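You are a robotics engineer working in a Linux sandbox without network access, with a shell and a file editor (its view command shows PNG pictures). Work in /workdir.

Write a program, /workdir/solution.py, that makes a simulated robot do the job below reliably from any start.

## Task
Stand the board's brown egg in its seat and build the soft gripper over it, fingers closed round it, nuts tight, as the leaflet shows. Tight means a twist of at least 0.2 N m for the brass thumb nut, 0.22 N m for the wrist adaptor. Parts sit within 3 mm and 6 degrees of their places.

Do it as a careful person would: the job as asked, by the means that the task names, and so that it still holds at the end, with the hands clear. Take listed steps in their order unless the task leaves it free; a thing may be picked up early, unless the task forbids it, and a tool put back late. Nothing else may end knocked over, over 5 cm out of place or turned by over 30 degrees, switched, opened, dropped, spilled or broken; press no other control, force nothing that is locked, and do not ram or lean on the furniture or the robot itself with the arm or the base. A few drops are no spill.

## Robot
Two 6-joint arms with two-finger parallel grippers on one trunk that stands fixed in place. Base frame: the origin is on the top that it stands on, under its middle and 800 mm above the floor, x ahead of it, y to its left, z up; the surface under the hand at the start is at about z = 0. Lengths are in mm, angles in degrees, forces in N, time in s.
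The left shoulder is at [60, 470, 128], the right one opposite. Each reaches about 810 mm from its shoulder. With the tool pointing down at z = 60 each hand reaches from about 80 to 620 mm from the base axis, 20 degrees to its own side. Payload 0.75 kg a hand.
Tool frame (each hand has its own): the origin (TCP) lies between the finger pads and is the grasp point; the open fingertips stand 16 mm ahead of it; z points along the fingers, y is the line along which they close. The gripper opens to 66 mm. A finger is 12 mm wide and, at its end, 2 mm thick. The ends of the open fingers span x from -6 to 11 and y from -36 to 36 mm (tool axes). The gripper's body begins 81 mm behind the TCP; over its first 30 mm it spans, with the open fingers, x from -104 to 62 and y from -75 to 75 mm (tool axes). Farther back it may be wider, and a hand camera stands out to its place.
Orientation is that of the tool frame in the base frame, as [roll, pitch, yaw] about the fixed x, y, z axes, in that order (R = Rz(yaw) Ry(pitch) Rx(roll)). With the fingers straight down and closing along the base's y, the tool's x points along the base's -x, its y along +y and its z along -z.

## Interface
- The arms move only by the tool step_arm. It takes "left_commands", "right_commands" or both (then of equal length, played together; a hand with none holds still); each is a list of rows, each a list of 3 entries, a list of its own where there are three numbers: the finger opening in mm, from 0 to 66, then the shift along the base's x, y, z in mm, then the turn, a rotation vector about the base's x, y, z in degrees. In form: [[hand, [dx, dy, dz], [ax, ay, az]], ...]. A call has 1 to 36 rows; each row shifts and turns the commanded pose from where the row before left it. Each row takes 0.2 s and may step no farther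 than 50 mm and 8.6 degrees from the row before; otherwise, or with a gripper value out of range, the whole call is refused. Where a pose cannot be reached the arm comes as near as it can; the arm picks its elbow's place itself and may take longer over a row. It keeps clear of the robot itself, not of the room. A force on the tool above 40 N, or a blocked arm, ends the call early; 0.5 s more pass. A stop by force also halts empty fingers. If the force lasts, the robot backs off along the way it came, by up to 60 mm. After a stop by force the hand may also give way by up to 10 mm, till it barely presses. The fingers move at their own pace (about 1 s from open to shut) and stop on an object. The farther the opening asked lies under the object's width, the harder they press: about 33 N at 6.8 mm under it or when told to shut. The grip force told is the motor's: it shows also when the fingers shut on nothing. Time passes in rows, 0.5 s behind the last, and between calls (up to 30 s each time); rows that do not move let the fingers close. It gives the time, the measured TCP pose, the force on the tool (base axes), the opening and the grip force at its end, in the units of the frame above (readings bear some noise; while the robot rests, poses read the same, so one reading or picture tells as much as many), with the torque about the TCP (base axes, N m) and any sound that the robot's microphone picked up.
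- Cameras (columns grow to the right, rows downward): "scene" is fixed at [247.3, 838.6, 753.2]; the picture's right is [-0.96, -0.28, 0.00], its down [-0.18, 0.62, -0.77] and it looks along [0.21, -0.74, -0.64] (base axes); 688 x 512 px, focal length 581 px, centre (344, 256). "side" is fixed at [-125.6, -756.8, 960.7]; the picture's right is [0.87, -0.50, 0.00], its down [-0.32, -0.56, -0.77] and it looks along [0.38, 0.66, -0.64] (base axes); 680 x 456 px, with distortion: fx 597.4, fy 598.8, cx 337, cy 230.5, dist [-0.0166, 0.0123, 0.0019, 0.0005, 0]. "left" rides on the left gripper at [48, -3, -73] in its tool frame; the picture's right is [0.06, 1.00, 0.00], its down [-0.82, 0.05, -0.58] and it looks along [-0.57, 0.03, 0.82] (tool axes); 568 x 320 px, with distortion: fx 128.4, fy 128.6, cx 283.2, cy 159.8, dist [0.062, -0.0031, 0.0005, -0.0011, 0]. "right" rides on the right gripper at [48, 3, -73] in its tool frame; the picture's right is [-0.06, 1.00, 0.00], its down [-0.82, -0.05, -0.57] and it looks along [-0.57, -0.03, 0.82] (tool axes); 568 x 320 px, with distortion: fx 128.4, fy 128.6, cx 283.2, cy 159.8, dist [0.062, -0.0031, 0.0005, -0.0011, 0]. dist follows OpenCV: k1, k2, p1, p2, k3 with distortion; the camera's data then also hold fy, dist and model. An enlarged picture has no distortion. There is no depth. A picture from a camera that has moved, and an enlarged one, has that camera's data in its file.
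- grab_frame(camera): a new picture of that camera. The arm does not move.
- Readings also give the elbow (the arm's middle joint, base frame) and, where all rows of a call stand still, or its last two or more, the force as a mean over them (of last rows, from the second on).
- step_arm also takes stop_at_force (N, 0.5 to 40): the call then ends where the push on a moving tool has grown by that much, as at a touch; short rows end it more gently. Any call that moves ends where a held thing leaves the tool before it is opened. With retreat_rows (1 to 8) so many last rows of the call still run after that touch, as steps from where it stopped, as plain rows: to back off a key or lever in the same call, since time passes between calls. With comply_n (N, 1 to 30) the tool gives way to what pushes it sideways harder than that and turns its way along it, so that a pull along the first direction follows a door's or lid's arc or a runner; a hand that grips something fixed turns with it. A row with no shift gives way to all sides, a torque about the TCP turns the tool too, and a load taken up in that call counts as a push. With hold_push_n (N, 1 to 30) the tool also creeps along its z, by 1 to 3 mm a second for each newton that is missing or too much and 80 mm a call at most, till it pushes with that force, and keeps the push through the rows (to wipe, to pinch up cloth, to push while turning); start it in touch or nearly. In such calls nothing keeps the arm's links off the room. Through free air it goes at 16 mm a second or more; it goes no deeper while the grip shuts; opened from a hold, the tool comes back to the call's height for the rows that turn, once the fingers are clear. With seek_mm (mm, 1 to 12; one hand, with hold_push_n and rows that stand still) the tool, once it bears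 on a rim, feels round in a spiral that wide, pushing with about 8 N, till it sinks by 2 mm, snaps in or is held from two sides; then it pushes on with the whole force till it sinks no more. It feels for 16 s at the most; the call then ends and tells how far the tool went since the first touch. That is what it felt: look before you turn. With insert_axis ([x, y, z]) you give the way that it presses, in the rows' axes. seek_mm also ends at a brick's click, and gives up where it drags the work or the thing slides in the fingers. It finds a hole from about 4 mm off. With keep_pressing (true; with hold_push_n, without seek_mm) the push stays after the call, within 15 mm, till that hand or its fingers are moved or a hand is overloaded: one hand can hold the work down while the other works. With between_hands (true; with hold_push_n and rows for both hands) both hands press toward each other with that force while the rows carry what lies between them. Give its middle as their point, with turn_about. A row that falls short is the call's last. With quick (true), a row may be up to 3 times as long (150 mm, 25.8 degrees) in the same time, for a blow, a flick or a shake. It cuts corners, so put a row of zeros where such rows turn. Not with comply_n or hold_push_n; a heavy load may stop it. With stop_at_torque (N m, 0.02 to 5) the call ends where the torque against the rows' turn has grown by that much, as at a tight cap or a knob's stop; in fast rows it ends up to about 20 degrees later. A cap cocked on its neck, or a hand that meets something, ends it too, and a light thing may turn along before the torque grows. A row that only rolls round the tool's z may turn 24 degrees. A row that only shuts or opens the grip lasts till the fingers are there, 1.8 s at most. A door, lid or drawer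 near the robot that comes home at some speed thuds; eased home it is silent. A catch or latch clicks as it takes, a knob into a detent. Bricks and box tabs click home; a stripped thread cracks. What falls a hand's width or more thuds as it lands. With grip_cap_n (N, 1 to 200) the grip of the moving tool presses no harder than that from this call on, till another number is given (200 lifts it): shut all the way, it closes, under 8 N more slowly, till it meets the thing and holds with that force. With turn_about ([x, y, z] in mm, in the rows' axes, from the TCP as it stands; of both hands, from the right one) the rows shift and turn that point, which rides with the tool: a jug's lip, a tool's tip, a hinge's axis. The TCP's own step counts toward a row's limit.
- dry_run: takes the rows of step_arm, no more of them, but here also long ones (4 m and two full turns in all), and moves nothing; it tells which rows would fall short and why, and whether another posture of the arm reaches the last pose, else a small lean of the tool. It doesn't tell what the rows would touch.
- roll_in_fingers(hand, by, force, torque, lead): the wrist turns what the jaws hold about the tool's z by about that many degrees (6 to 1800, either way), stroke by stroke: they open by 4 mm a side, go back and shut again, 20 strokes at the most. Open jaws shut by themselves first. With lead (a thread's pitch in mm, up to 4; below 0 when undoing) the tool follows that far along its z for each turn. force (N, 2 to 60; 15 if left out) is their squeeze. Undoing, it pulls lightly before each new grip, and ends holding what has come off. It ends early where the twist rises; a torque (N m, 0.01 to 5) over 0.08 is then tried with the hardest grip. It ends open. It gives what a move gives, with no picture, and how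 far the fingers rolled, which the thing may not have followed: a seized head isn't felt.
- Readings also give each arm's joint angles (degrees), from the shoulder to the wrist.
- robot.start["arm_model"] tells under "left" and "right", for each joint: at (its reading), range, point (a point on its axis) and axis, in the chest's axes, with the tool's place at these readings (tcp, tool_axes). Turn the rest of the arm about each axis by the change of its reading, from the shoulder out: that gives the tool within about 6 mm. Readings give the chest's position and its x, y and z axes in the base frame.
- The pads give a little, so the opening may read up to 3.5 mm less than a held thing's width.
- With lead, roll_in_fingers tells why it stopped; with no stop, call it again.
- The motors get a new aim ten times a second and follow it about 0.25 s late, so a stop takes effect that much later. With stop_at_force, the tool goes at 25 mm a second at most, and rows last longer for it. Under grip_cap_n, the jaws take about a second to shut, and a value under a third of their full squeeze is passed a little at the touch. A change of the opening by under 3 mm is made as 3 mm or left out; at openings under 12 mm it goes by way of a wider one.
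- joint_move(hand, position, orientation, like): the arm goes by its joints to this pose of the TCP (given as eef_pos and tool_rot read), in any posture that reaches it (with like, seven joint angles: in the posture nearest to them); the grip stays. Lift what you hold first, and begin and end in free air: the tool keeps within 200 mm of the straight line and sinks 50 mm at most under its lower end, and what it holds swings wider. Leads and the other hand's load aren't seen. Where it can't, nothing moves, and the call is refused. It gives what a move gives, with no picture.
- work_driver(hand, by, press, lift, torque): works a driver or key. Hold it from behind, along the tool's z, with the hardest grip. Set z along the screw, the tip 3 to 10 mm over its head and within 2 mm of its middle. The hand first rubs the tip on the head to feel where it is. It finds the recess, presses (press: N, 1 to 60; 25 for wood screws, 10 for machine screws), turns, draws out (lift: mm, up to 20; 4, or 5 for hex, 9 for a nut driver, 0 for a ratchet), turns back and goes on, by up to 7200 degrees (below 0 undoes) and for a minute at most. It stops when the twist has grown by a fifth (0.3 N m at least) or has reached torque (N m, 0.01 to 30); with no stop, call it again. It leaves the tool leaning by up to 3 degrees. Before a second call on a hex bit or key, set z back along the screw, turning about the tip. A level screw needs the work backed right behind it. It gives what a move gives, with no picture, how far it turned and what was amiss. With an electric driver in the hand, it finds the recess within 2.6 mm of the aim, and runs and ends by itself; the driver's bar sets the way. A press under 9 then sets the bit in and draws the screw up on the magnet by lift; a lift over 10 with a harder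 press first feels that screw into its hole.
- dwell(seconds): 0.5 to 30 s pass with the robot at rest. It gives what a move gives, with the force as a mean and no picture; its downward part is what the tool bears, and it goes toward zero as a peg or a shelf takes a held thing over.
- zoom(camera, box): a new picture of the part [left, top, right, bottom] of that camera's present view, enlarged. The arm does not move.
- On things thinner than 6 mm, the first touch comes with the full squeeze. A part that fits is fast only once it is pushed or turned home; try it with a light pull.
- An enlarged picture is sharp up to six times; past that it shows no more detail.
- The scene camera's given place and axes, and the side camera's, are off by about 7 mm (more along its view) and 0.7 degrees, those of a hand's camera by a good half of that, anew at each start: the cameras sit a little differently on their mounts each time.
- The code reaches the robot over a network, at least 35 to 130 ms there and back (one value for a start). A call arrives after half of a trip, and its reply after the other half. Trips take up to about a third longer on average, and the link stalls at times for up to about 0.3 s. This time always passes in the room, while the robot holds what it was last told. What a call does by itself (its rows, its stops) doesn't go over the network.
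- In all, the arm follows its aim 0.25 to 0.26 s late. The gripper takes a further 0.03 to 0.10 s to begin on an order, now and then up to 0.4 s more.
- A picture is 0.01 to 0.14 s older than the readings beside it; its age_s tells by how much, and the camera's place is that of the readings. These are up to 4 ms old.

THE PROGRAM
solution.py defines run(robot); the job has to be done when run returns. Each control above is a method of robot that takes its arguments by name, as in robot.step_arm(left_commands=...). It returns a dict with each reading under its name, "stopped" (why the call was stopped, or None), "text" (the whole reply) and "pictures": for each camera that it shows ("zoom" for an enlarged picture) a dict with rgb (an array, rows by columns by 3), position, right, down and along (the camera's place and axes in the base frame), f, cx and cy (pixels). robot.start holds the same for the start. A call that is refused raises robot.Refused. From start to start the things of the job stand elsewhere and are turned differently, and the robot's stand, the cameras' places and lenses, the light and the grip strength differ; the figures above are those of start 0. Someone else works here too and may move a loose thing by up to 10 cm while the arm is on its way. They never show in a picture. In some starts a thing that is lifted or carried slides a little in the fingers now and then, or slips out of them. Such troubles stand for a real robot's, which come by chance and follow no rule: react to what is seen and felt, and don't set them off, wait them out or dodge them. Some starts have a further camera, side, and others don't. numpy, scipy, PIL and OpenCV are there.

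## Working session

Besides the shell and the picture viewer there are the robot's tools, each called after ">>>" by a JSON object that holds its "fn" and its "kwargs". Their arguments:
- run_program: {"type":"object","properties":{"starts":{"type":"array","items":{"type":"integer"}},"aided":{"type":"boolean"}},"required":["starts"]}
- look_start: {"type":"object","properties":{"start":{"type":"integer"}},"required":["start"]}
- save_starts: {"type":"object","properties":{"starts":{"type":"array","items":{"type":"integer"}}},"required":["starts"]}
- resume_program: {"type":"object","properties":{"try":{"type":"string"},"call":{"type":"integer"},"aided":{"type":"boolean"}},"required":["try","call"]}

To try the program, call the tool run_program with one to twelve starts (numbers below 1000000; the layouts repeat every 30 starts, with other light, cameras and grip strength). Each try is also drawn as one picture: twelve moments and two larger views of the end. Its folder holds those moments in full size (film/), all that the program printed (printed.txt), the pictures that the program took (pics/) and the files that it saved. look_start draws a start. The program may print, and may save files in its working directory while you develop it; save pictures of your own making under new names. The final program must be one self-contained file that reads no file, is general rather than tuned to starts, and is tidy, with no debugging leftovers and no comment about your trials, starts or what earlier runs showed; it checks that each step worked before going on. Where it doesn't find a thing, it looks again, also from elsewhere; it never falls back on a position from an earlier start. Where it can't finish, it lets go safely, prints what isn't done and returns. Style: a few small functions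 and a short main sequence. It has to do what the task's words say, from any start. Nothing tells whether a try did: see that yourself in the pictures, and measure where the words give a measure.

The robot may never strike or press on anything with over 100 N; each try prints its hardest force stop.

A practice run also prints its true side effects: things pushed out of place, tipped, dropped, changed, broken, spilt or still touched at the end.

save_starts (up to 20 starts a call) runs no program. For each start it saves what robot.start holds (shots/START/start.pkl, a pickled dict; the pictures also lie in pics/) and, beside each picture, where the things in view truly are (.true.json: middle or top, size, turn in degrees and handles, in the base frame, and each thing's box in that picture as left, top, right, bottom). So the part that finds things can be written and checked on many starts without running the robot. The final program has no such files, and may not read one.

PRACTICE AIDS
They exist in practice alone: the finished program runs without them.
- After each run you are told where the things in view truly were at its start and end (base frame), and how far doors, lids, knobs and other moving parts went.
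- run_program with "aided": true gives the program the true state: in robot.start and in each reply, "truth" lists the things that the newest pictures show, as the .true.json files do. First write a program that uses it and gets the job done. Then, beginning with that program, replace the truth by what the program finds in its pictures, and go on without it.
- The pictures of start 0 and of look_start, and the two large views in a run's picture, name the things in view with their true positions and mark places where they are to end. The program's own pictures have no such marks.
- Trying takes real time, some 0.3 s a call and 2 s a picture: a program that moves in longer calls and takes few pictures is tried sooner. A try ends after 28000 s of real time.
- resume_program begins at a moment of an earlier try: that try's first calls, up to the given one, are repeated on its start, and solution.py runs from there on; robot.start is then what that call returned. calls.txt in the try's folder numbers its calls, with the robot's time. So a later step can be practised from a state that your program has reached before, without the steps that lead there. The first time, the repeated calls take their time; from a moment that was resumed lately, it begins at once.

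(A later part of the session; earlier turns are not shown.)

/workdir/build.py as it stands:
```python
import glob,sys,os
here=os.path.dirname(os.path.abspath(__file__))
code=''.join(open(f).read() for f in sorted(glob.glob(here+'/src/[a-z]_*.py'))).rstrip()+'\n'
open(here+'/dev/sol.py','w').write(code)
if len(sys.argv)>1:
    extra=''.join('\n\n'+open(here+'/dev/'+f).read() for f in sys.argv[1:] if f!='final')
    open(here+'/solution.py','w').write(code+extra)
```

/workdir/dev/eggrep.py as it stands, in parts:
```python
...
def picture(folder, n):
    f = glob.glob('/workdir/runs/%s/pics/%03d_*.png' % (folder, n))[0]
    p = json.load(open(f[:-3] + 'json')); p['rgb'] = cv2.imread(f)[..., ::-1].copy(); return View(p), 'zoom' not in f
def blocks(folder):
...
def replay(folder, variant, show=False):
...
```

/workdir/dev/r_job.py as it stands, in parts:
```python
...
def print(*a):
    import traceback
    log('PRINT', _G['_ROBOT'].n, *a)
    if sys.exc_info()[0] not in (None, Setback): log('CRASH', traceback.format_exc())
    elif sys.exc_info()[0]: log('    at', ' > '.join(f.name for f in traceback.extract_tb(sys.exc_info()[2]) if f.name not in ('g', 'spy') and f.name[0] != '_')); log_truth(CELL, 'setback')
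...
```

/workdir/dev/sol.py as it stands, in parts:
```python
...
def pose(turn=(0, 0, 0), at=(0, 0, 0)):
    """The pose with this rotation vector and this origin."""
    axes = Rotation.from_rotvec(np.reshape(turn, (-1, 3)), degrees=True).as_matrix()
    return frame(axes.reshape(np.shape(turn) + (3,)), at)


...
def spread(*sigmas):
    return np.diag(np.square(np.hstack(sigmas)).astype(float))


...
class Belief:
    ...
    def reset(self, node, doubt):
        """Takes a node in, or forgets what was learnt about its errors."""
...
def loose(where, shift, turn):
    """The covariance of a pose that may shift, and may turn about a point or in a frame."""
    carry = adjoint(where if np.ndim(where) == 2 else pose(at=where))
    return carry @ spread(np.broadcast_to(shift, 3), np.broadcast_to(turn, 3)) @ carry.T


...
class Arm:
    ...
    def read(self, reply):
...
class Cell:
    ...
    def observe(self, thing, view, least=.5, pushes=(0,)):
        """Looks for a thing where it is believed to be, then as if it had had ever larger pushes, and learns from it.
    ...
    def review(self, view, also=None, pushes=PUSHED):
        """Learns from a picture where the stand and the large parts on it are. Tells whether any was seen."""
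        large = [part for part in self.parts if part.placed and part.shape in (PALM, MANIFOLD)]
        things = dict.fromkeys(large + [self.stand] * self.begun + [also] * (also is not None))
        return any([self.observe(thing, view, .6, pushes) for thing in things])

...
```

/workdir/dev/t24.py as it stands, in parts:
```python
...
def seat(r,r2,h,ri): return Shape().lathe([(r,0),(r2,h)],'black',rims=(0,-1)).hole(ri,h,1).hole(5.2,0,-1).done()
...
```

```bash
cd /workdir/runs/049_start8; ls pics | grep png | tr '\n' ' ' | cut -c1-1500; echo; sed -n 1,12p calls.txt | cut -c1-160; grep -n "see 2[4-7][0-9] " log.txt | cut -c1-90 | head -30; sed -n 240,262p calls.txt | cut -c1-120
```

```text
000_left.png 000_right.png 000_scene.png 000_side.png 006_left.png 007_zoom.png 009_left.png 010_zoom.png 013_left.png 014_zoom.png 016_left.png 017_zoom.png 020_left.png 021_zoom.png 023_left.png 024_zoom.png 027_left.png 028_zoom.png 030_left.png 031_zoom.png 034_left.png 035_zoom.png 037_left.png 038_zoom.png 041_left.png 042_zoom.png 046_right.png 047_zoom.png 050_right.png 051_zoom.png 055_left.png 056_zoom.png 060_left.png 061_zoom.png 066_left.png 067_zoom.png 080_zoom.png 083_left.png 084_zoom.png 087_left.png 088_zoom.png 091_zoom.png 092_zoom.png 093_zoom.png 101_zoom.png 102_zoom.png 103_zoom.png 115_zoom.png 116_zoom.png 117_zoom.png 129_zoom.png 137_left.png 138_zoom.png 140_left.png 141_zoom.png 144_left.png 145_zoom.png 147_left.png 148_zoom.png 151_left.png 153_zoom.png 157_left.png 158_zoom.png 165_zoom.png 168_left.png 169_zoom.png 173_left.png 174_zoom.png 177_zoom.png 178_zoom.png 179_zoom.png 191_zoom.png 192_zoom.png 193_zoom.png 196_zoom.png 197_zoom.png 198_zoom.png 221_zoom.png 222_zoom.png 224_left.png 225_zoom.png 227_left.png 228_zoom.png 229_zoom.png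 230_zoom.png 232_left.png 233_zoom.png 236_left.png 237_zoom.png 239_left.png 240_zoom.png 243_left.png 244_zoom.png 249_left.png 250_zoom.png 253_left.png 254_zoom.png 269_zoom.png 270_zoom.png 272_left.png 273_zoom.png 276_left.png 277_zoom.png 279_left.png 280_zoom.png 285_left.png 290_zoom.png 294_zoom.png 297_zoom.png 299_zoom.png 302_zoom.png 310_zoom.png 311_zoom.png 313_left.png 314_zoom.png 3

1 11.6 s step_arm
2 14.7 s step_arm
3 19.9 s step_arm
4 20.0 s grab_frame
5 20.3 s zoom
6 23.4 s step_arm
7 23.4 s grab_frame
8 23.6 s zoom
9 25.8 s step_arm
10 25.8 s grab_frame
11 25.9 s zoom
12 28.3 s step_arm
184:   see 242 scene stand True score 0.75 seen 696 sur 3 step [-0.   0.1 -0.  -0.   0.  -
185:   see 242 scene egg True score 0.84 seen 88 sur 1 step [-0.6 -0.5 -0.2 -1.   2.1 -0. 
186:   see 243 side stand True score 0.85 seen 682 sur 6 step [-0.1 -0.3  0.1 -0.1  0.   0
187:   see 243 side egg True score 0.88 seen 77 sur 2 step [ 0.6  0.9  0.1  2.3 -1.   0. ]
188:   see 245 left board True score 0.80 seen 249 sur 1 step [-0.3 -0.3  0.2 -0.1  0.   0
189:   see 245 left stand True score 0.79 seen 231 sur 1 step [-0.   0.2  0.1  0.   0.  -0
190:   see 246 left stand True score 0.80 seen 283 sur 6 step [ 0.3  0.2  0.1  0.  -0.   0
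191:   see 246 left egg True score 0.84 seen 117 sur 2 step [-0.3  0.5  0.1  1.1  0.7  0. 
192:   see 248 left board True score 0.81 seen 284 sur 2 step [-0.1 -1.2  0.  -0.1  0.  -0
193:   see 248 left stand True score 0.79 seen 208 sur 3 step [-0.1 -0.3 -0.2 -0.   0.  -0
194:   see 249 left stand True score 0.80 seen 316 sur 20 step [ 0.3 -0.3 -0.4  0.1 -0.   
195:   see 249 left egg True score 0.83 seen 102 sur 3 step [-0.  -0.4 -0.1 -0.5  0.2 -0. 
196:   see 251 left board True score 0.82 seen 118 sur 2 step [ 0.9 -0.3  0.2 -0.  -0.2  0
197:   see 251 left stand True score 0.84 seen 240 sur 1 step [-0.1  0.2 -0.5  0.1  0.1  0
198:   see 252 left stand True score 0.83 seen 272 sur 7 step [-0.2  0.2  0.3 -0.1  0.1 -0
199:   see 252 left egg True score 0.82 seen 94 sur 2 step [ 0.4  0.   0.1 -0.3 -0.9 -0. ]
201:   see 256 left board True score 0.87 seen 113 sur 1 step [ 0.6 -0.1  0.1 -0.  -0.1 -0
202:   see 256 left stand True score 0.82 seen 149 sur 1 step [-0.2 -0.1  0.2 -0.  -0.  -0
214:   see 279 scene stand True score 0.75 seen 696 sur 4 step [-0.1  0.1  0.  -0.   0.  -
215:   see 279 scene egg True score 0.84 seen 87 sur 2 step [ 0.8 -0.9 -0.3 -1.9 -1.8 -0. 
240 270.8 s step_arm
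241 271.5 s step_arm
242 271.6 s zoom
243 271.7 s zoom
244 273.8 s step_arm
245 273.9 s grab_frame
246 274.1 s zoom
247 281.0 s step_arm
248 281.0 s grab_frame
249 281.2 s zoom
250 287.7 s step_arm
251 287.7 s grab_frame
252 287.9 s zoom
253 290.5 s step_arm
254 298.4 s step_arm
255 303.4 s step_arm
256 303.4 s grab_frame
257 304.4 s step_arm
258 305.1 s step_arm
259 305.9 s step_arm
260 306.7 s step_arm
261 306.7 s zoom
262 308.5 s step_arm
```

```bash
cd /workdir/dev; python3 - <<'E'
s=open('eggrep.py').read()
s=s.replace("""    f = glob.glob('/workdir/runs/%s/pics/%03d_*.png' % (folder, n))[0]
""","""    calls = [int(l.split()[0]) for l in open('/workdir/runs/%s/calls.txt' % folder) if l.split()[-1] in ('zoom', 'grab_frame')]
    files = sorted((f for f in glob.glob('/workdir/runs/%s/pics/*.png' % folder) if '/000_' not in f), key=lambda f: int(f.split('/')[-1].split('_')[0]))
    assert len(calls) == len(files), (len(calls), len(files))
    f = files[calls.index(n)]
""")
open('eggrep.py','w').write(s)
E
export OMP_NUM_THREADS=1; cd /workdir; python3 build.py >/dev/null; cd dev; time python3 eggrep.py 20.5 8,3 -v -s
```

```text
049_start8 true 2 old 0.7 dir 89 s++4.4 s--4.4 l++0.7 l++0.5 l++0.2 seat [ 0.2 -0.5 12.3] piv [-0.  -0.  39.9] [0.7 0.9]
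049_start8 true 6 old 5.6 dir 103 s++0.8 s++3.7 l++4.4 l++4.5 l++4.9 seat [ 0.2 -0.  12.3] piv [ 0.  -0.  39.8] [0.7 0.7]
049_start8 true 6 old 5.2 dir 126 s++2.5 s++3.4 l++3.9 l++4.3 l++4.5 seat [ 0.4 -0.1 12.4] piv [ 0.  -0.  39.6] [0.6 0.7]
049_start8 true 6 old 3.7 dir 123 s++2.6 s--2.6 l++2.8 l++3.7 l++4.2 seat [ 0.7 -0.4 12.3] piv [-0.  -0.  39.7] [0.7 0.8]
049_start8 true 6 old 4.6 dir 133 s++2.8 s-+2.4 l++3.6 l++4.4 l++4.8 seat [ 0.4 -0.5 12.3] piv [ 0.  -0.  39.7] [0.7 0.7]
049_start8 true 7 old 4.9 dir 139 s++3.2 s--3.2 l++3.8 l++4.6 l++5.1 seat [ 0.3 -0.5 12.3] piv [ 0.  -0.  39.7] [0.7 0.8]
049_start8 true 7 old 4.7 dir 133 s++2.7 s++3.9 l++4.5 l++4.7 l++4.9 seat [ 0.3 -0.6 12.3] piv [ 0.  -0.  39.6] [0.6 0.7]
049_start8 true 7 old 5.1 dir 132 s++2.6 s++4.3 l++5.0 l++5.3 l++5.4 seat [ 0.3 -0.6 12.3] piv [ 0.  -0.  39.6] [0.6 0.7]
049_start8 true 8 old 6.3 dir 125 s++2.2 s++5.7 l++6.3 l++6.6 l++6.8 seat [ 0.5 -0.4 12.3] piv [ 0.  -0.  39.7] [0.6 0.7]
049_start8 true 6 old 4.0 dir 128 s++2.3 s--2.3 l++3.2 l++4.0 l++4.4 seat [ 0.4 -0.5 12.3] piv [-0.  -0.  39.8] [0.7 0.8]
8 20.5 new err -1.57 +- 0.31 old -1.62 +- 0.61
049_start3 true 2 old 1.1 dir 83 s??0.0 s++2.5 l++1.1 l++1.0 l++0.9 seat [ 0.  -0.5 12.2] piv [ 0. -0. 40.] [0.9 0.9]
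049_start3 true 3 old 2.5 dir 171 s??0.0 s++2.7 r++2.4 r++2.1 r++2.1 seat [ 0.4  0.1 12.3] piv [ 0. -0. 40.] [0.9 0.7]
049_start3 true 5 old 4.5 dir 165 s??0.0 s++5.6 l++4.5 l++4.6 l++4.8 seat [ 0.6 -0.  12.3] piv [ 0.  -0.  39.8] [0.7 0.9]
049_start3 true 4 old 2.3 dir 151 s??0.0 s++2.7 r++2.2 r++1.7 r++1.6 seat [ 0.3  0.  12.3] piv [ 0. -0. 40.] [0.9 0.7]
049_start3 true 12 old 10.9 dir 114 s??0.0 s++9.1 r++11.2 r++10.8 r++10.5 seat [ 0.4  0.1 12.3] piv [-0.   0.  39.9] [0.9 0.7]
049_start3 true 10 old 9.1 dir 112 s??0.0 s++8.5 l++10.1 l++10.0 l++9.9 seat [ 0.  -0.3 12.2] piv [ 0.   0.  39.8] [0.8 1. ]
049_start3 true 9 old 8.0 dir 114 s??0.0 s++7.6 l++9.0 l++8.8 l++9.2 seat [-0.  -0.5 12.2] piv [ 0.   0.  39.9] [0.9 0.9]
049_start3 true 8 old 6.1 dir 123 s??0.0 s++5.6 r++6.8 r++6.3 r++6.1 seat [ 0.1 -0.  12.3] piv [ 0. -0. 40.] [0.9 0.7]
049_start3 true 6 old 4.6 dir 135 s??0.0 s++5.3 r++5.4 r++4.9 r++4.6 seat [-0.2 -0.3 12.3] piv [ 0. -0. 40.] [0.9 0.7]
049_start3 true 4 old 2.9 dir 124 s??0.0 s++3.6 r++3.7 r++3.2 r++3.0 seat [ 0.  -0.2 12.3] piv [ 0. -0. 40.] [0.8 0.7]
049_start3 true 3 old 2.0 dir 137 s??0.0 s++3.9 r++2.8 r++2.4 r++2.0 seat [-0.3 -0.2 12.3] piv [-0. -0. 40.] [0.9 0.7]
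3 20.5 new err -1.03 +- 0.76 old -1.09 +- 0.42
real	0m20.808s
user	0m20.415s
sys	0m0.252s
```

```bash
cd /workdir/dev; export OMP_NUM_THREADS=1; (python3 eggrep.py 20.5 0,1,2 -v | cut -c1-170) & (python3 eggrep.py 24 8,3,0,1,2; ) ; wait; grep -h '"test egg"' -A12 ../shots/0/*scene*.true.json 2>/dev/null | tr -d '\n ' | cut -c1-400; ls ../shots/0 ../shots/0/pics
```

```text
049_start0 true 1 old 1.4 dir -162 s??0.0 s++4.3 l++1.1 l++0.9 l++0.9 seat [ 0.1 -0.4 12.2] piv [ 0. -0. 40.] [0.7 0.9]
049_start0 true 1 old 2.3 dir -141 s??0.0 s++3.8 l++0.8 l++1.3 l++1.2 seat [-0.1 -0.  12.4] piv [-0.  0. 40.] [0.7 0.8]
049_start0 true 0 old 1.0 dir -163 s??0.0 s++4.4 l++2.7 l++1.9 l++1.7 seat [ 0.2  0.  12.2] piv [-0. -0. 40.] [0.7 0.9]
049_start0 true 2 old 1.9 dir -10 s??0.0 s++3.3 l++1.1 l++1.9 l++2.0 seat [ 0.1  0.3 12.2] piv [-0. -0. 40.] [0.7 0.8]
049_start0 true 2 old 1.2 dir -71 s??0.0 s++3.6 l++3.5 l++1.6 l++0.9 seat [ 0.3  0.3 12.2] piv [-0.  -0.  40.2] [0.7 0.8]
049_start0 true 3 old 3.6 dir -4 s??0.0 s++4.2 l++1.4 l++1.7 l++2.5 seat [ 0.5  0.  12.2] piv [ 0. -0. 40.] [0.7 0.8]
049_start0 true 3 old 2.0 dir -95 s??0.0 s++4.8 l++4.3 l++2.0 l++1.1 seat [ 0.5 -0.2 12.2] piv [-0.  -0.  40.2] [0.7 0.8]
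049_start0 true 3 old 3.6 dir -7 s??0.0 s++3.7 l++1.2 l++1.3 l++2.1 seat [ 0.6 -0.1 12.2] piv [-0. -0. 40.] [0.7 0.8]
049_start0 true 3 old 2.1 dir -82 s??0.0 s++6.1 l++5.1 l++2.2 l++1.2 seat [ 0.3 -0.2 12.3] piv [-0.  -0.  40.1] [0.7 0.8]
049_start0 true 7 old 5.9 dir -17 s??0.0 s++5.1 l++4.0 l++2.8 l++3.3 seat [ 0.6 -0.1 12.2] piv [-0.  0. 40.] [0.7 0.8]
049_start0 true 5 old 3.5 dir -2 s??0.0 s++3.1 l++2.5 l++2.3 l++2.3 seat [ 0.2  0.2 12.3] piv [-0.   0.  39.8] [0.7 0.8]
0 20.5 new err -0.99 +- 1.44 old -0.14 +- 0.92
049_start1 true 3 old 2.0 dir 79 s++2.5 s++1.5 l++1.6 l++1.8 l++1.8 seat [ 0.3 -0.5 12.3] piv [-0.  -0.  39.9] [0.6 0.7]
049_start1 true 4 old 3.6 dir 126 s++1.5 s-+1.1 l++2.3 l++3.0 l++3.2 seat [ 0.1 -0.1 12.3] piv [-0.  -0.  39.9] [0.7 0.7]
049_start1 true 5 old 4.2 dir 115 s++1.2 s++2.6 l++3.2 l++3.4 l++3.5 seat [ 0.1 -0.1 12.3] piv [-0.  -0.  39.8] [0.6 0.7]
049_start1 true 5 old 3.8 dir 122 s++1.2 s-+1.0 l++2.6 l++3.2 l++3.4 seat [ 0.1 -0.2 12.2] piv [-0.  -0.  39.9] [0.7 0.7]
049_start1 true 5 old 3.7 dir 123 s++1.2 s-+1.0 l++2.6 l++3.2 l++3.5 seat [ 0.1 -0.2 12.2] piv [-0.  -0.  39.9] [0.7 0.7]
049_start1 true 5 old 3.7 dir 121 s++1.2 s-+0.9 l++2.5 l++3.2 l++3.4 seat [ 0.1 -0.2 12.2] piv [-0.  -0.  39.9] [0.7 0.7]
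049_start1 true 5 old 3.7 dir 121 s++1.2 s-+0.9 l++2.5 l++3.1 l++3.3 seat [ 0.  -0.2 12.2] piv [-0.  -0.  39.9] [0.7 0.7]
049_start1 true 4 old 3.2 dir 121 s++1.3 s-+0.9 l++2.3 l++3.0 l++3.2 seat [ 0.2 -0.4 12.2] piv [-0.  -0.  39.9] [0.7 0.7]
049_start1 true 4 old 3.2 dir 122 s++1.1 s-+0.9 l++2.5 l++3.2 l++3.4 seat [ 0.2 -0.4 12.2] piv [-0.  -0.  39.8] [0.7 0.7]
049_start1 true 4 old 3.1 dir 125 s++1.1 s-+1.0 l++2.7 l++3.3 l++3.5 seat [ 0.2 -0.4 12.2] piv [-0.  -0.  39.9] [0.7 0.7]
1 20.5 new err -1.18 +- 0.43 old -0.98 +- 0.28
049_start2 true 4 old 3.2 dir -177 s++3.2 s++1.4 r++2.6 r++3.0 r++3.0 seat [ 0.6  0.3 12.4] piv [ 0.   0.  39.8] [0.7 0.6]
049_start2 true 7 old 7.3 dir 168 s++2.3 s++4.2 r++6.4 r++6.7 r++6.6 seat [-0.   0.2 12.3] piv [ 0.   0.  39.7] [0.8 0.6]
049_start2 true 7 old 7.1 dir 167 s++2.6 s?-2.6 l++5.4 l++6.1 l++6.3 seat [-0.1  0.  12.3] piv [ 0.   0.  39.6] [0.8 0.7]
049_start2 true 4 old 3.1 dir 163 s++3.4 s++0.5 r++2.5 r++2.8 r++2.7 seat [ 0.4  0.1 12.3] piv [ 0.   0.  39.7] [0.7 0.6]
049_start2 true 3 old 2.0 dir -177 s++3.8 s++1.0 r++1.3 r++1.6 r++1.5 seat [ 0.3  0.1 12.3] piv [ 0.   0.  39.9] [0.7 0.6]
049_start2 true 5 old 5.7 dir 141 s++1.3 s++2.5 r++4.3 r++4.5 r++4.4 seat [-0.   0.3 12.3] piv [ 0.  -0.  39.9] [0.8 0.6]
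049_start2 true 4 old 3.3 dir 155 s++3.1 s++0.5 r++2.4 r++2.7 r++2.7 seat [ 0.5  0.2 12.3] piv [ 0.   0.  39.8] [0.8 0.6]
049_start2 true 4 old 3.3 dir 151 s++2.8 s++0.8 r++2.6 r++2.8 r++2.7 seat [ 0.5  0.2 12.2] piv [ 0.   0.  39.8] [0.8 0.6]
049_start2 true 5 old 4.0 dir 149 s++2.3 s++1.4 r++3.3 r++3.6 r++3.5 seat [ 0.6  0.1 12.2] piv [ 0.  -0.  39.8] [0.8 0.6]
049_start2 true 4 old 3.2 dir 156 s++2.7 s++0.7 r++2.4 r++2.7 r++2.7 seat [ 0.5  0.1 12.2] piv [ 0.  -0.  39.8] [0.8 0.6]
049_start2 true 5 old 3.3 dir 165 s++2.8 s++1.2 r++2.9 r++3.2 r++3.1 seat [ 0.6 -0.  12.2] piv [ 0.   0.  39.8] [0.7 0.6]
2 20.5 new err -1.17 +- 0.42 old -0.59 +- 0.65
8 24.0 new err -0.00 +- 0.56 old -1.62 +- 0.61
3 24.0 new err 0.33 +- 1.15 old -1.09 +- 0.42
0 24.0 new err -0.38 +- 1.13 old -0.14 +- 0.92
1 24.0 new err -0.15 +- 0.40 old -0.98 +- 0.28
2 24.0 new err 0.05 +- 0.73 old -0.59 +- 0.65
../shots/0:
pics
start.pkl

../shots/0/pics:
000_left.json
000_left.png
000_left.true.json
000_right.json
000_right.png
000_right.true.json
000_scene.json
000_scene.png
000_scene.true.json
000_side.json
000_side.png
000_side.true.json
```

```bash
cd /workdir/dev; ls /tmp/ov_start8_*.png | head -60 | tr '\n' ' '; python3 - <<'E'
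import cv2, numpy as np, glob
fs=sorted(glob.glob('/tmp/ov_start8_*.png'), key=lambda f:int(f.split('_')[-1][:-4]))
fs=fs[40:45]
print(fs)
ims=[]
for f in fs:
    im=cv2.imread(f); h,w=im.shape[:2]
    s = 2 if h<400 else 3
    hw=160*2//s
    c=im[h//2-hw:h//2+hw, w//2-hw:w//2+hw]
    ims.append(cv2.resize(c,(520,520),interpolation=cv2.INTER_NEAREST if 0 else cv2.INTER_CUBIC))
ims.append(ims[0]*0)
cv2.imwrite('/workdir/pics/m.png', np.vstack([np.hstack(ims[:3]),np.hstack(ims[3:6])]))
E
```

```text
/tmp/ov_start8_205.png /tmp/ov_start8_206.png /tmp/ov_start8_209.png /tmp/ov_start8_212.png /tmp/ov_start8_215.png /tmp/ov_start8_242.png /tmp/ov_start8_243.png /tmp/ov_start8_246.png /tmp/ov_start8_249.png /tmp/ov_start8_252.png /tmp/ov_start8_279.png /tmp/ov_start8_280.png /tmp/ov_start8_283.png /tmp/ov_start8_286.png /tmp/ov_start8_289.png /tmp/ov_start8_323.png /tmp/ov_start8_324.png /tmp/ov_start8_327.png /tmp/ov_start8_330.png /tmp/ov_start8_333.png /tmp/ov_start8_360.png /tmp/ov_start8_361.png /tmp/ov_start8_364.png /tmp/ov_start8_367.png /tmp/ov_start8_370.png /tmp/ov_start8_399.png /tmp/ov_start8_400.png /tmp/ov_start8_403.png /tmp/ov_start8_406.png /tmp/ov_start8_409.png /tmp/ov_start8_438.png /tmp/ov_start8_439.png /tmp/ov_start8_442.png /tmp/ov_start8_445.png /tmp/ov_start8_448.png /tmp/ov_start8_478.png /tmp/ov_start8_479.png /tmp/ov_start8_482.png /tmp/ov_start8_485.png /tmp/ov_start8_488.png /tmp/ov_start8_516.png /tmp/ov_start8_517.png /tmp/ov_start8_520.png /tmp/ov_start8_523.png /tmp/ov_start8_526.png /tmp/ov_start8_559.png /tmp/ov_start8_560.png /tmp/ov_start8_563.png /tmp/ov_start8_566.png /tmp/ov_start8_569.png ['/tmp/ov_start8_516.png', '/tmp/ov_start8_517.png', '/tmp/ov_start8_520.png', '/tmp/ov_start8_523.png', '/tmp/ov_start8_526.png']
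```

View /workdir/pics/m.png

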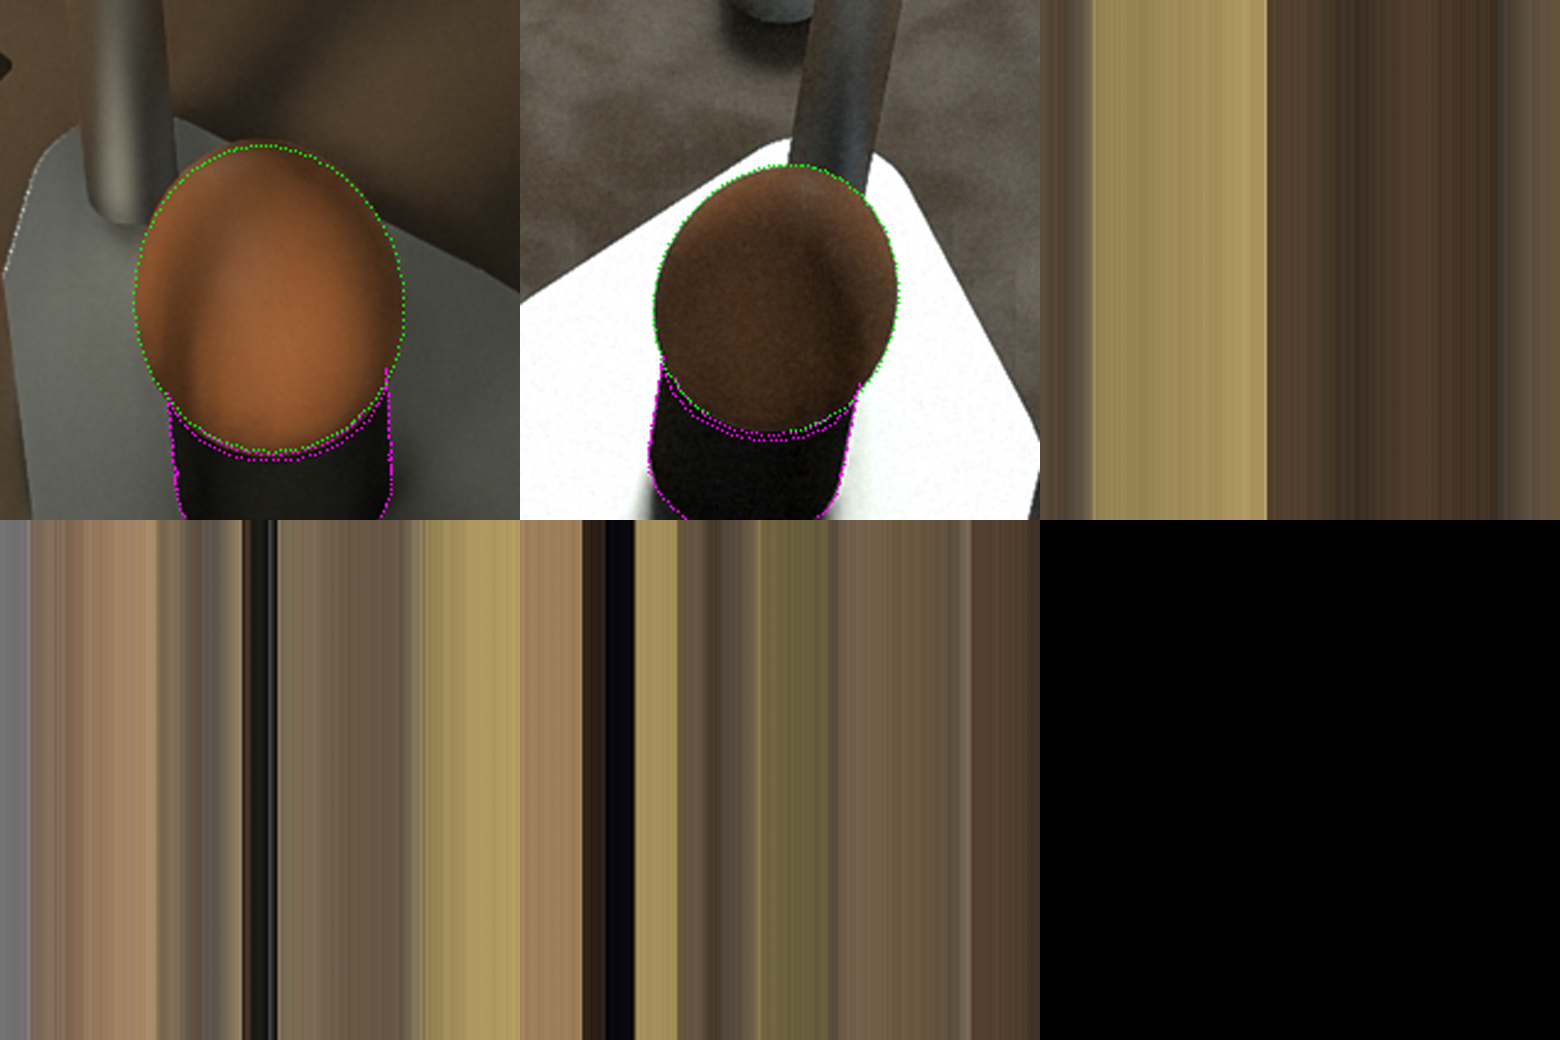

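```bash
cd /workdir/dev; export OMP_NUM_THREADS=1; cat > eggrep2.py <<'E'
import sys
import eggrep as E
from eggrep import *
def make2(h, slack, fixed, seat_slack=.5, zs=.3):
    def f(c, seat, egg, v):
        P = h * Z
        if v is None:
            seat.local = pose(at=seat.local[:3, 3] * (1, 1, 0) + 12 * Z); c.belief.reset(seat, spread(seat_slack, seat_slack, .1, .1, .1, 0))
            egg.parent, egg.local = seat, pose(at=19.7 * Z); c.belief.reset(egg, loose(P, (slack, slack, zs), (5, 5, 0))); return
        c.review(v)
        if v.camera.parent is None and not fixed: return 'xx'
        return '%s%s' % tuple({True: '+', False: '-', None: '?'}[c.observe(t, v, .6)] for t in (seat, egg))
    return f
for spec in sys.argv[1:]:
    a = eval(spec); rs = [replay('049_start%d' % s, make2(*a)) for s in (0, 1, 2, 3, 8)]
    e = [r[:, 1] - r[:, 0] for r in rs]; al = np.concatenate(e); big = np.concatenate([x[r[:, 0] >= 4] for x, r in zip(e, rs)])
    print(spec, ' '.join('%.2f+-%.2f' % (x.mean(), x.std()) for x in e), '| all %.2f+-%.2f  big %.2f+-%.2f min %.1f' % (al.mean(), al.std(), big.mean(), big.std(), big.min()), flush=True)
E
python3 eggrep2.py '(24,.05,0)' '(24,.2,0)' '(24,.2,1)' & python3 eggrep2.py '(23,.1,0,.5,.8)' '(24,.4,0,.5,.8)' '(24,.1,0,.2,.8)'; wait
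```

```text
(24,.05,0) 0.07+-1.22 2.02+-0.62 0.38+-0.61 0.32+-1.30 1.07+-1.93 | all 0.74+-1.42  big 0.96+-1.49 min -4.5
(23,.1,0,.5,.8) -0.28+-1.21 1.05+-0.47 0.02+-0.44 -0.16+-1.10 0.59+-0.38 | all 0.22+-0.95  big 0.35+-0.93 min -1.9
(24,.2,0) -0.16+-0.82 1.24+-0.47 0.08+-0.32 -0.14+-0.79 0.36+-1.53 | all 0.26+-1.02  big 0.37+-1.10 min -4.1
(24,.4,0,.5,.8) -0.30+-0.59 0.15+-0.35 -0.03+-0.26 -0.41+-0.48 -0.42+-0.27 | all -0.21+-0.47  big -0.21+-0.47 min -1.3
(24,.1,0,.2,.8) -0.07+-1.13 1.30+-0.65 0.20+-0.56 0.05+-1.06 0.65+-0.54 | all 0.40+-0.97  big 0.60+-0.92 min -1.7
(24,.2,1) -0.43+-0.86 -0.36+-0.38 -0.02+-0.35 -0.21+-0.59 -0.34+-0.25 | all -0.27+-0.56  big -0.24+-0.51 min -1.8
```

```bash
cd /workdir/dev; export OMP_NUM_THREADS=1; python3 - <<'E'
s=open('eggrep2.py').read()
s=s.replace("def make2(h, slack, fixed, seat_slack=.5, zs=.3):","def make2(h, slack, fixed, seat_slack=.5, zs=.3, use=1):")
s=s.replace("        if v is None:\n","        if v is None and not use:\n            egg.parent, egg.local = c.stand, pose(at=31.7 * Z); c.belief.reset(egg, loose(P, (slack, slack, zs), (5, 5, 0))); return\n        if v is None:\n")
s=s.replace("for t in (seat, egg))","for t in (seat if use else c.stand, egg))")
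s=s.replace("        c.review(v)\n","        if use: c.review(v)\n")
open('eggrep2.py','w').write(s)
E
python3 eggrep2.py '(24,.6,0,.5,.8,0)' '(24,.6,1,.5,.8,0)' '(24,.4,1,.5,.8,0)' & python3 eggrep2.py '(24,.4,1,.5,.8)' '(24.5,.3,1,.5,.8)' '(24,1,1,.5,.8,0)'; wait
```

```text
(24,.6,0,.5,.8,0) -0.15+-0.45 -0.73+-0.30 -0.10+-0.30 -0.55+-0.33 -1.58+-0.59 | all -0.60+-0.67  big -0.75+-0.68 min -2.4
(24,.4,1,.5,.8) -0.45+-0.77 -0.49+-0.37 -0.07+-0.25 -0.44+-0.45 -0.57+-0.23 | all -0.40+-0.49  big -0.42+-0.45 min -1.6
(24,.6,1,.5,.8,0) -0.27+-0.63 -0.61+-0.34 -0.10+-0.26 -0.56+-0.38 -0.78+-0.31 | all -0.45+-0.47  big -0.53+-0.43 min -1.4
(24.5,.3,1,.5,.8) -0.43+-0.79 -0.45+-0.38 -0.03+-0.26 -0.35+-0.48 -0.49+-0.22 | all -0.34+-0.51  big -0.35+-0.46 min -1.6
(24,.4,1,.5,.8,0) -0.17+-0.58 -0.63+-0.31 -0.13+-0.33 -0.55+-0.33 -0.88+-0.33 | all -0.46+-0.48  big -0.54+-0.43 min -1.4
(24,1,1,.5,.8,0) -0.34+-0.67 -0.59+-0.35 -0.09+-0.24 -0.54+-0.42 -0.72+-0.30 | all -0.45+-0.48  big -0.51+-0.44 min -1.4
```

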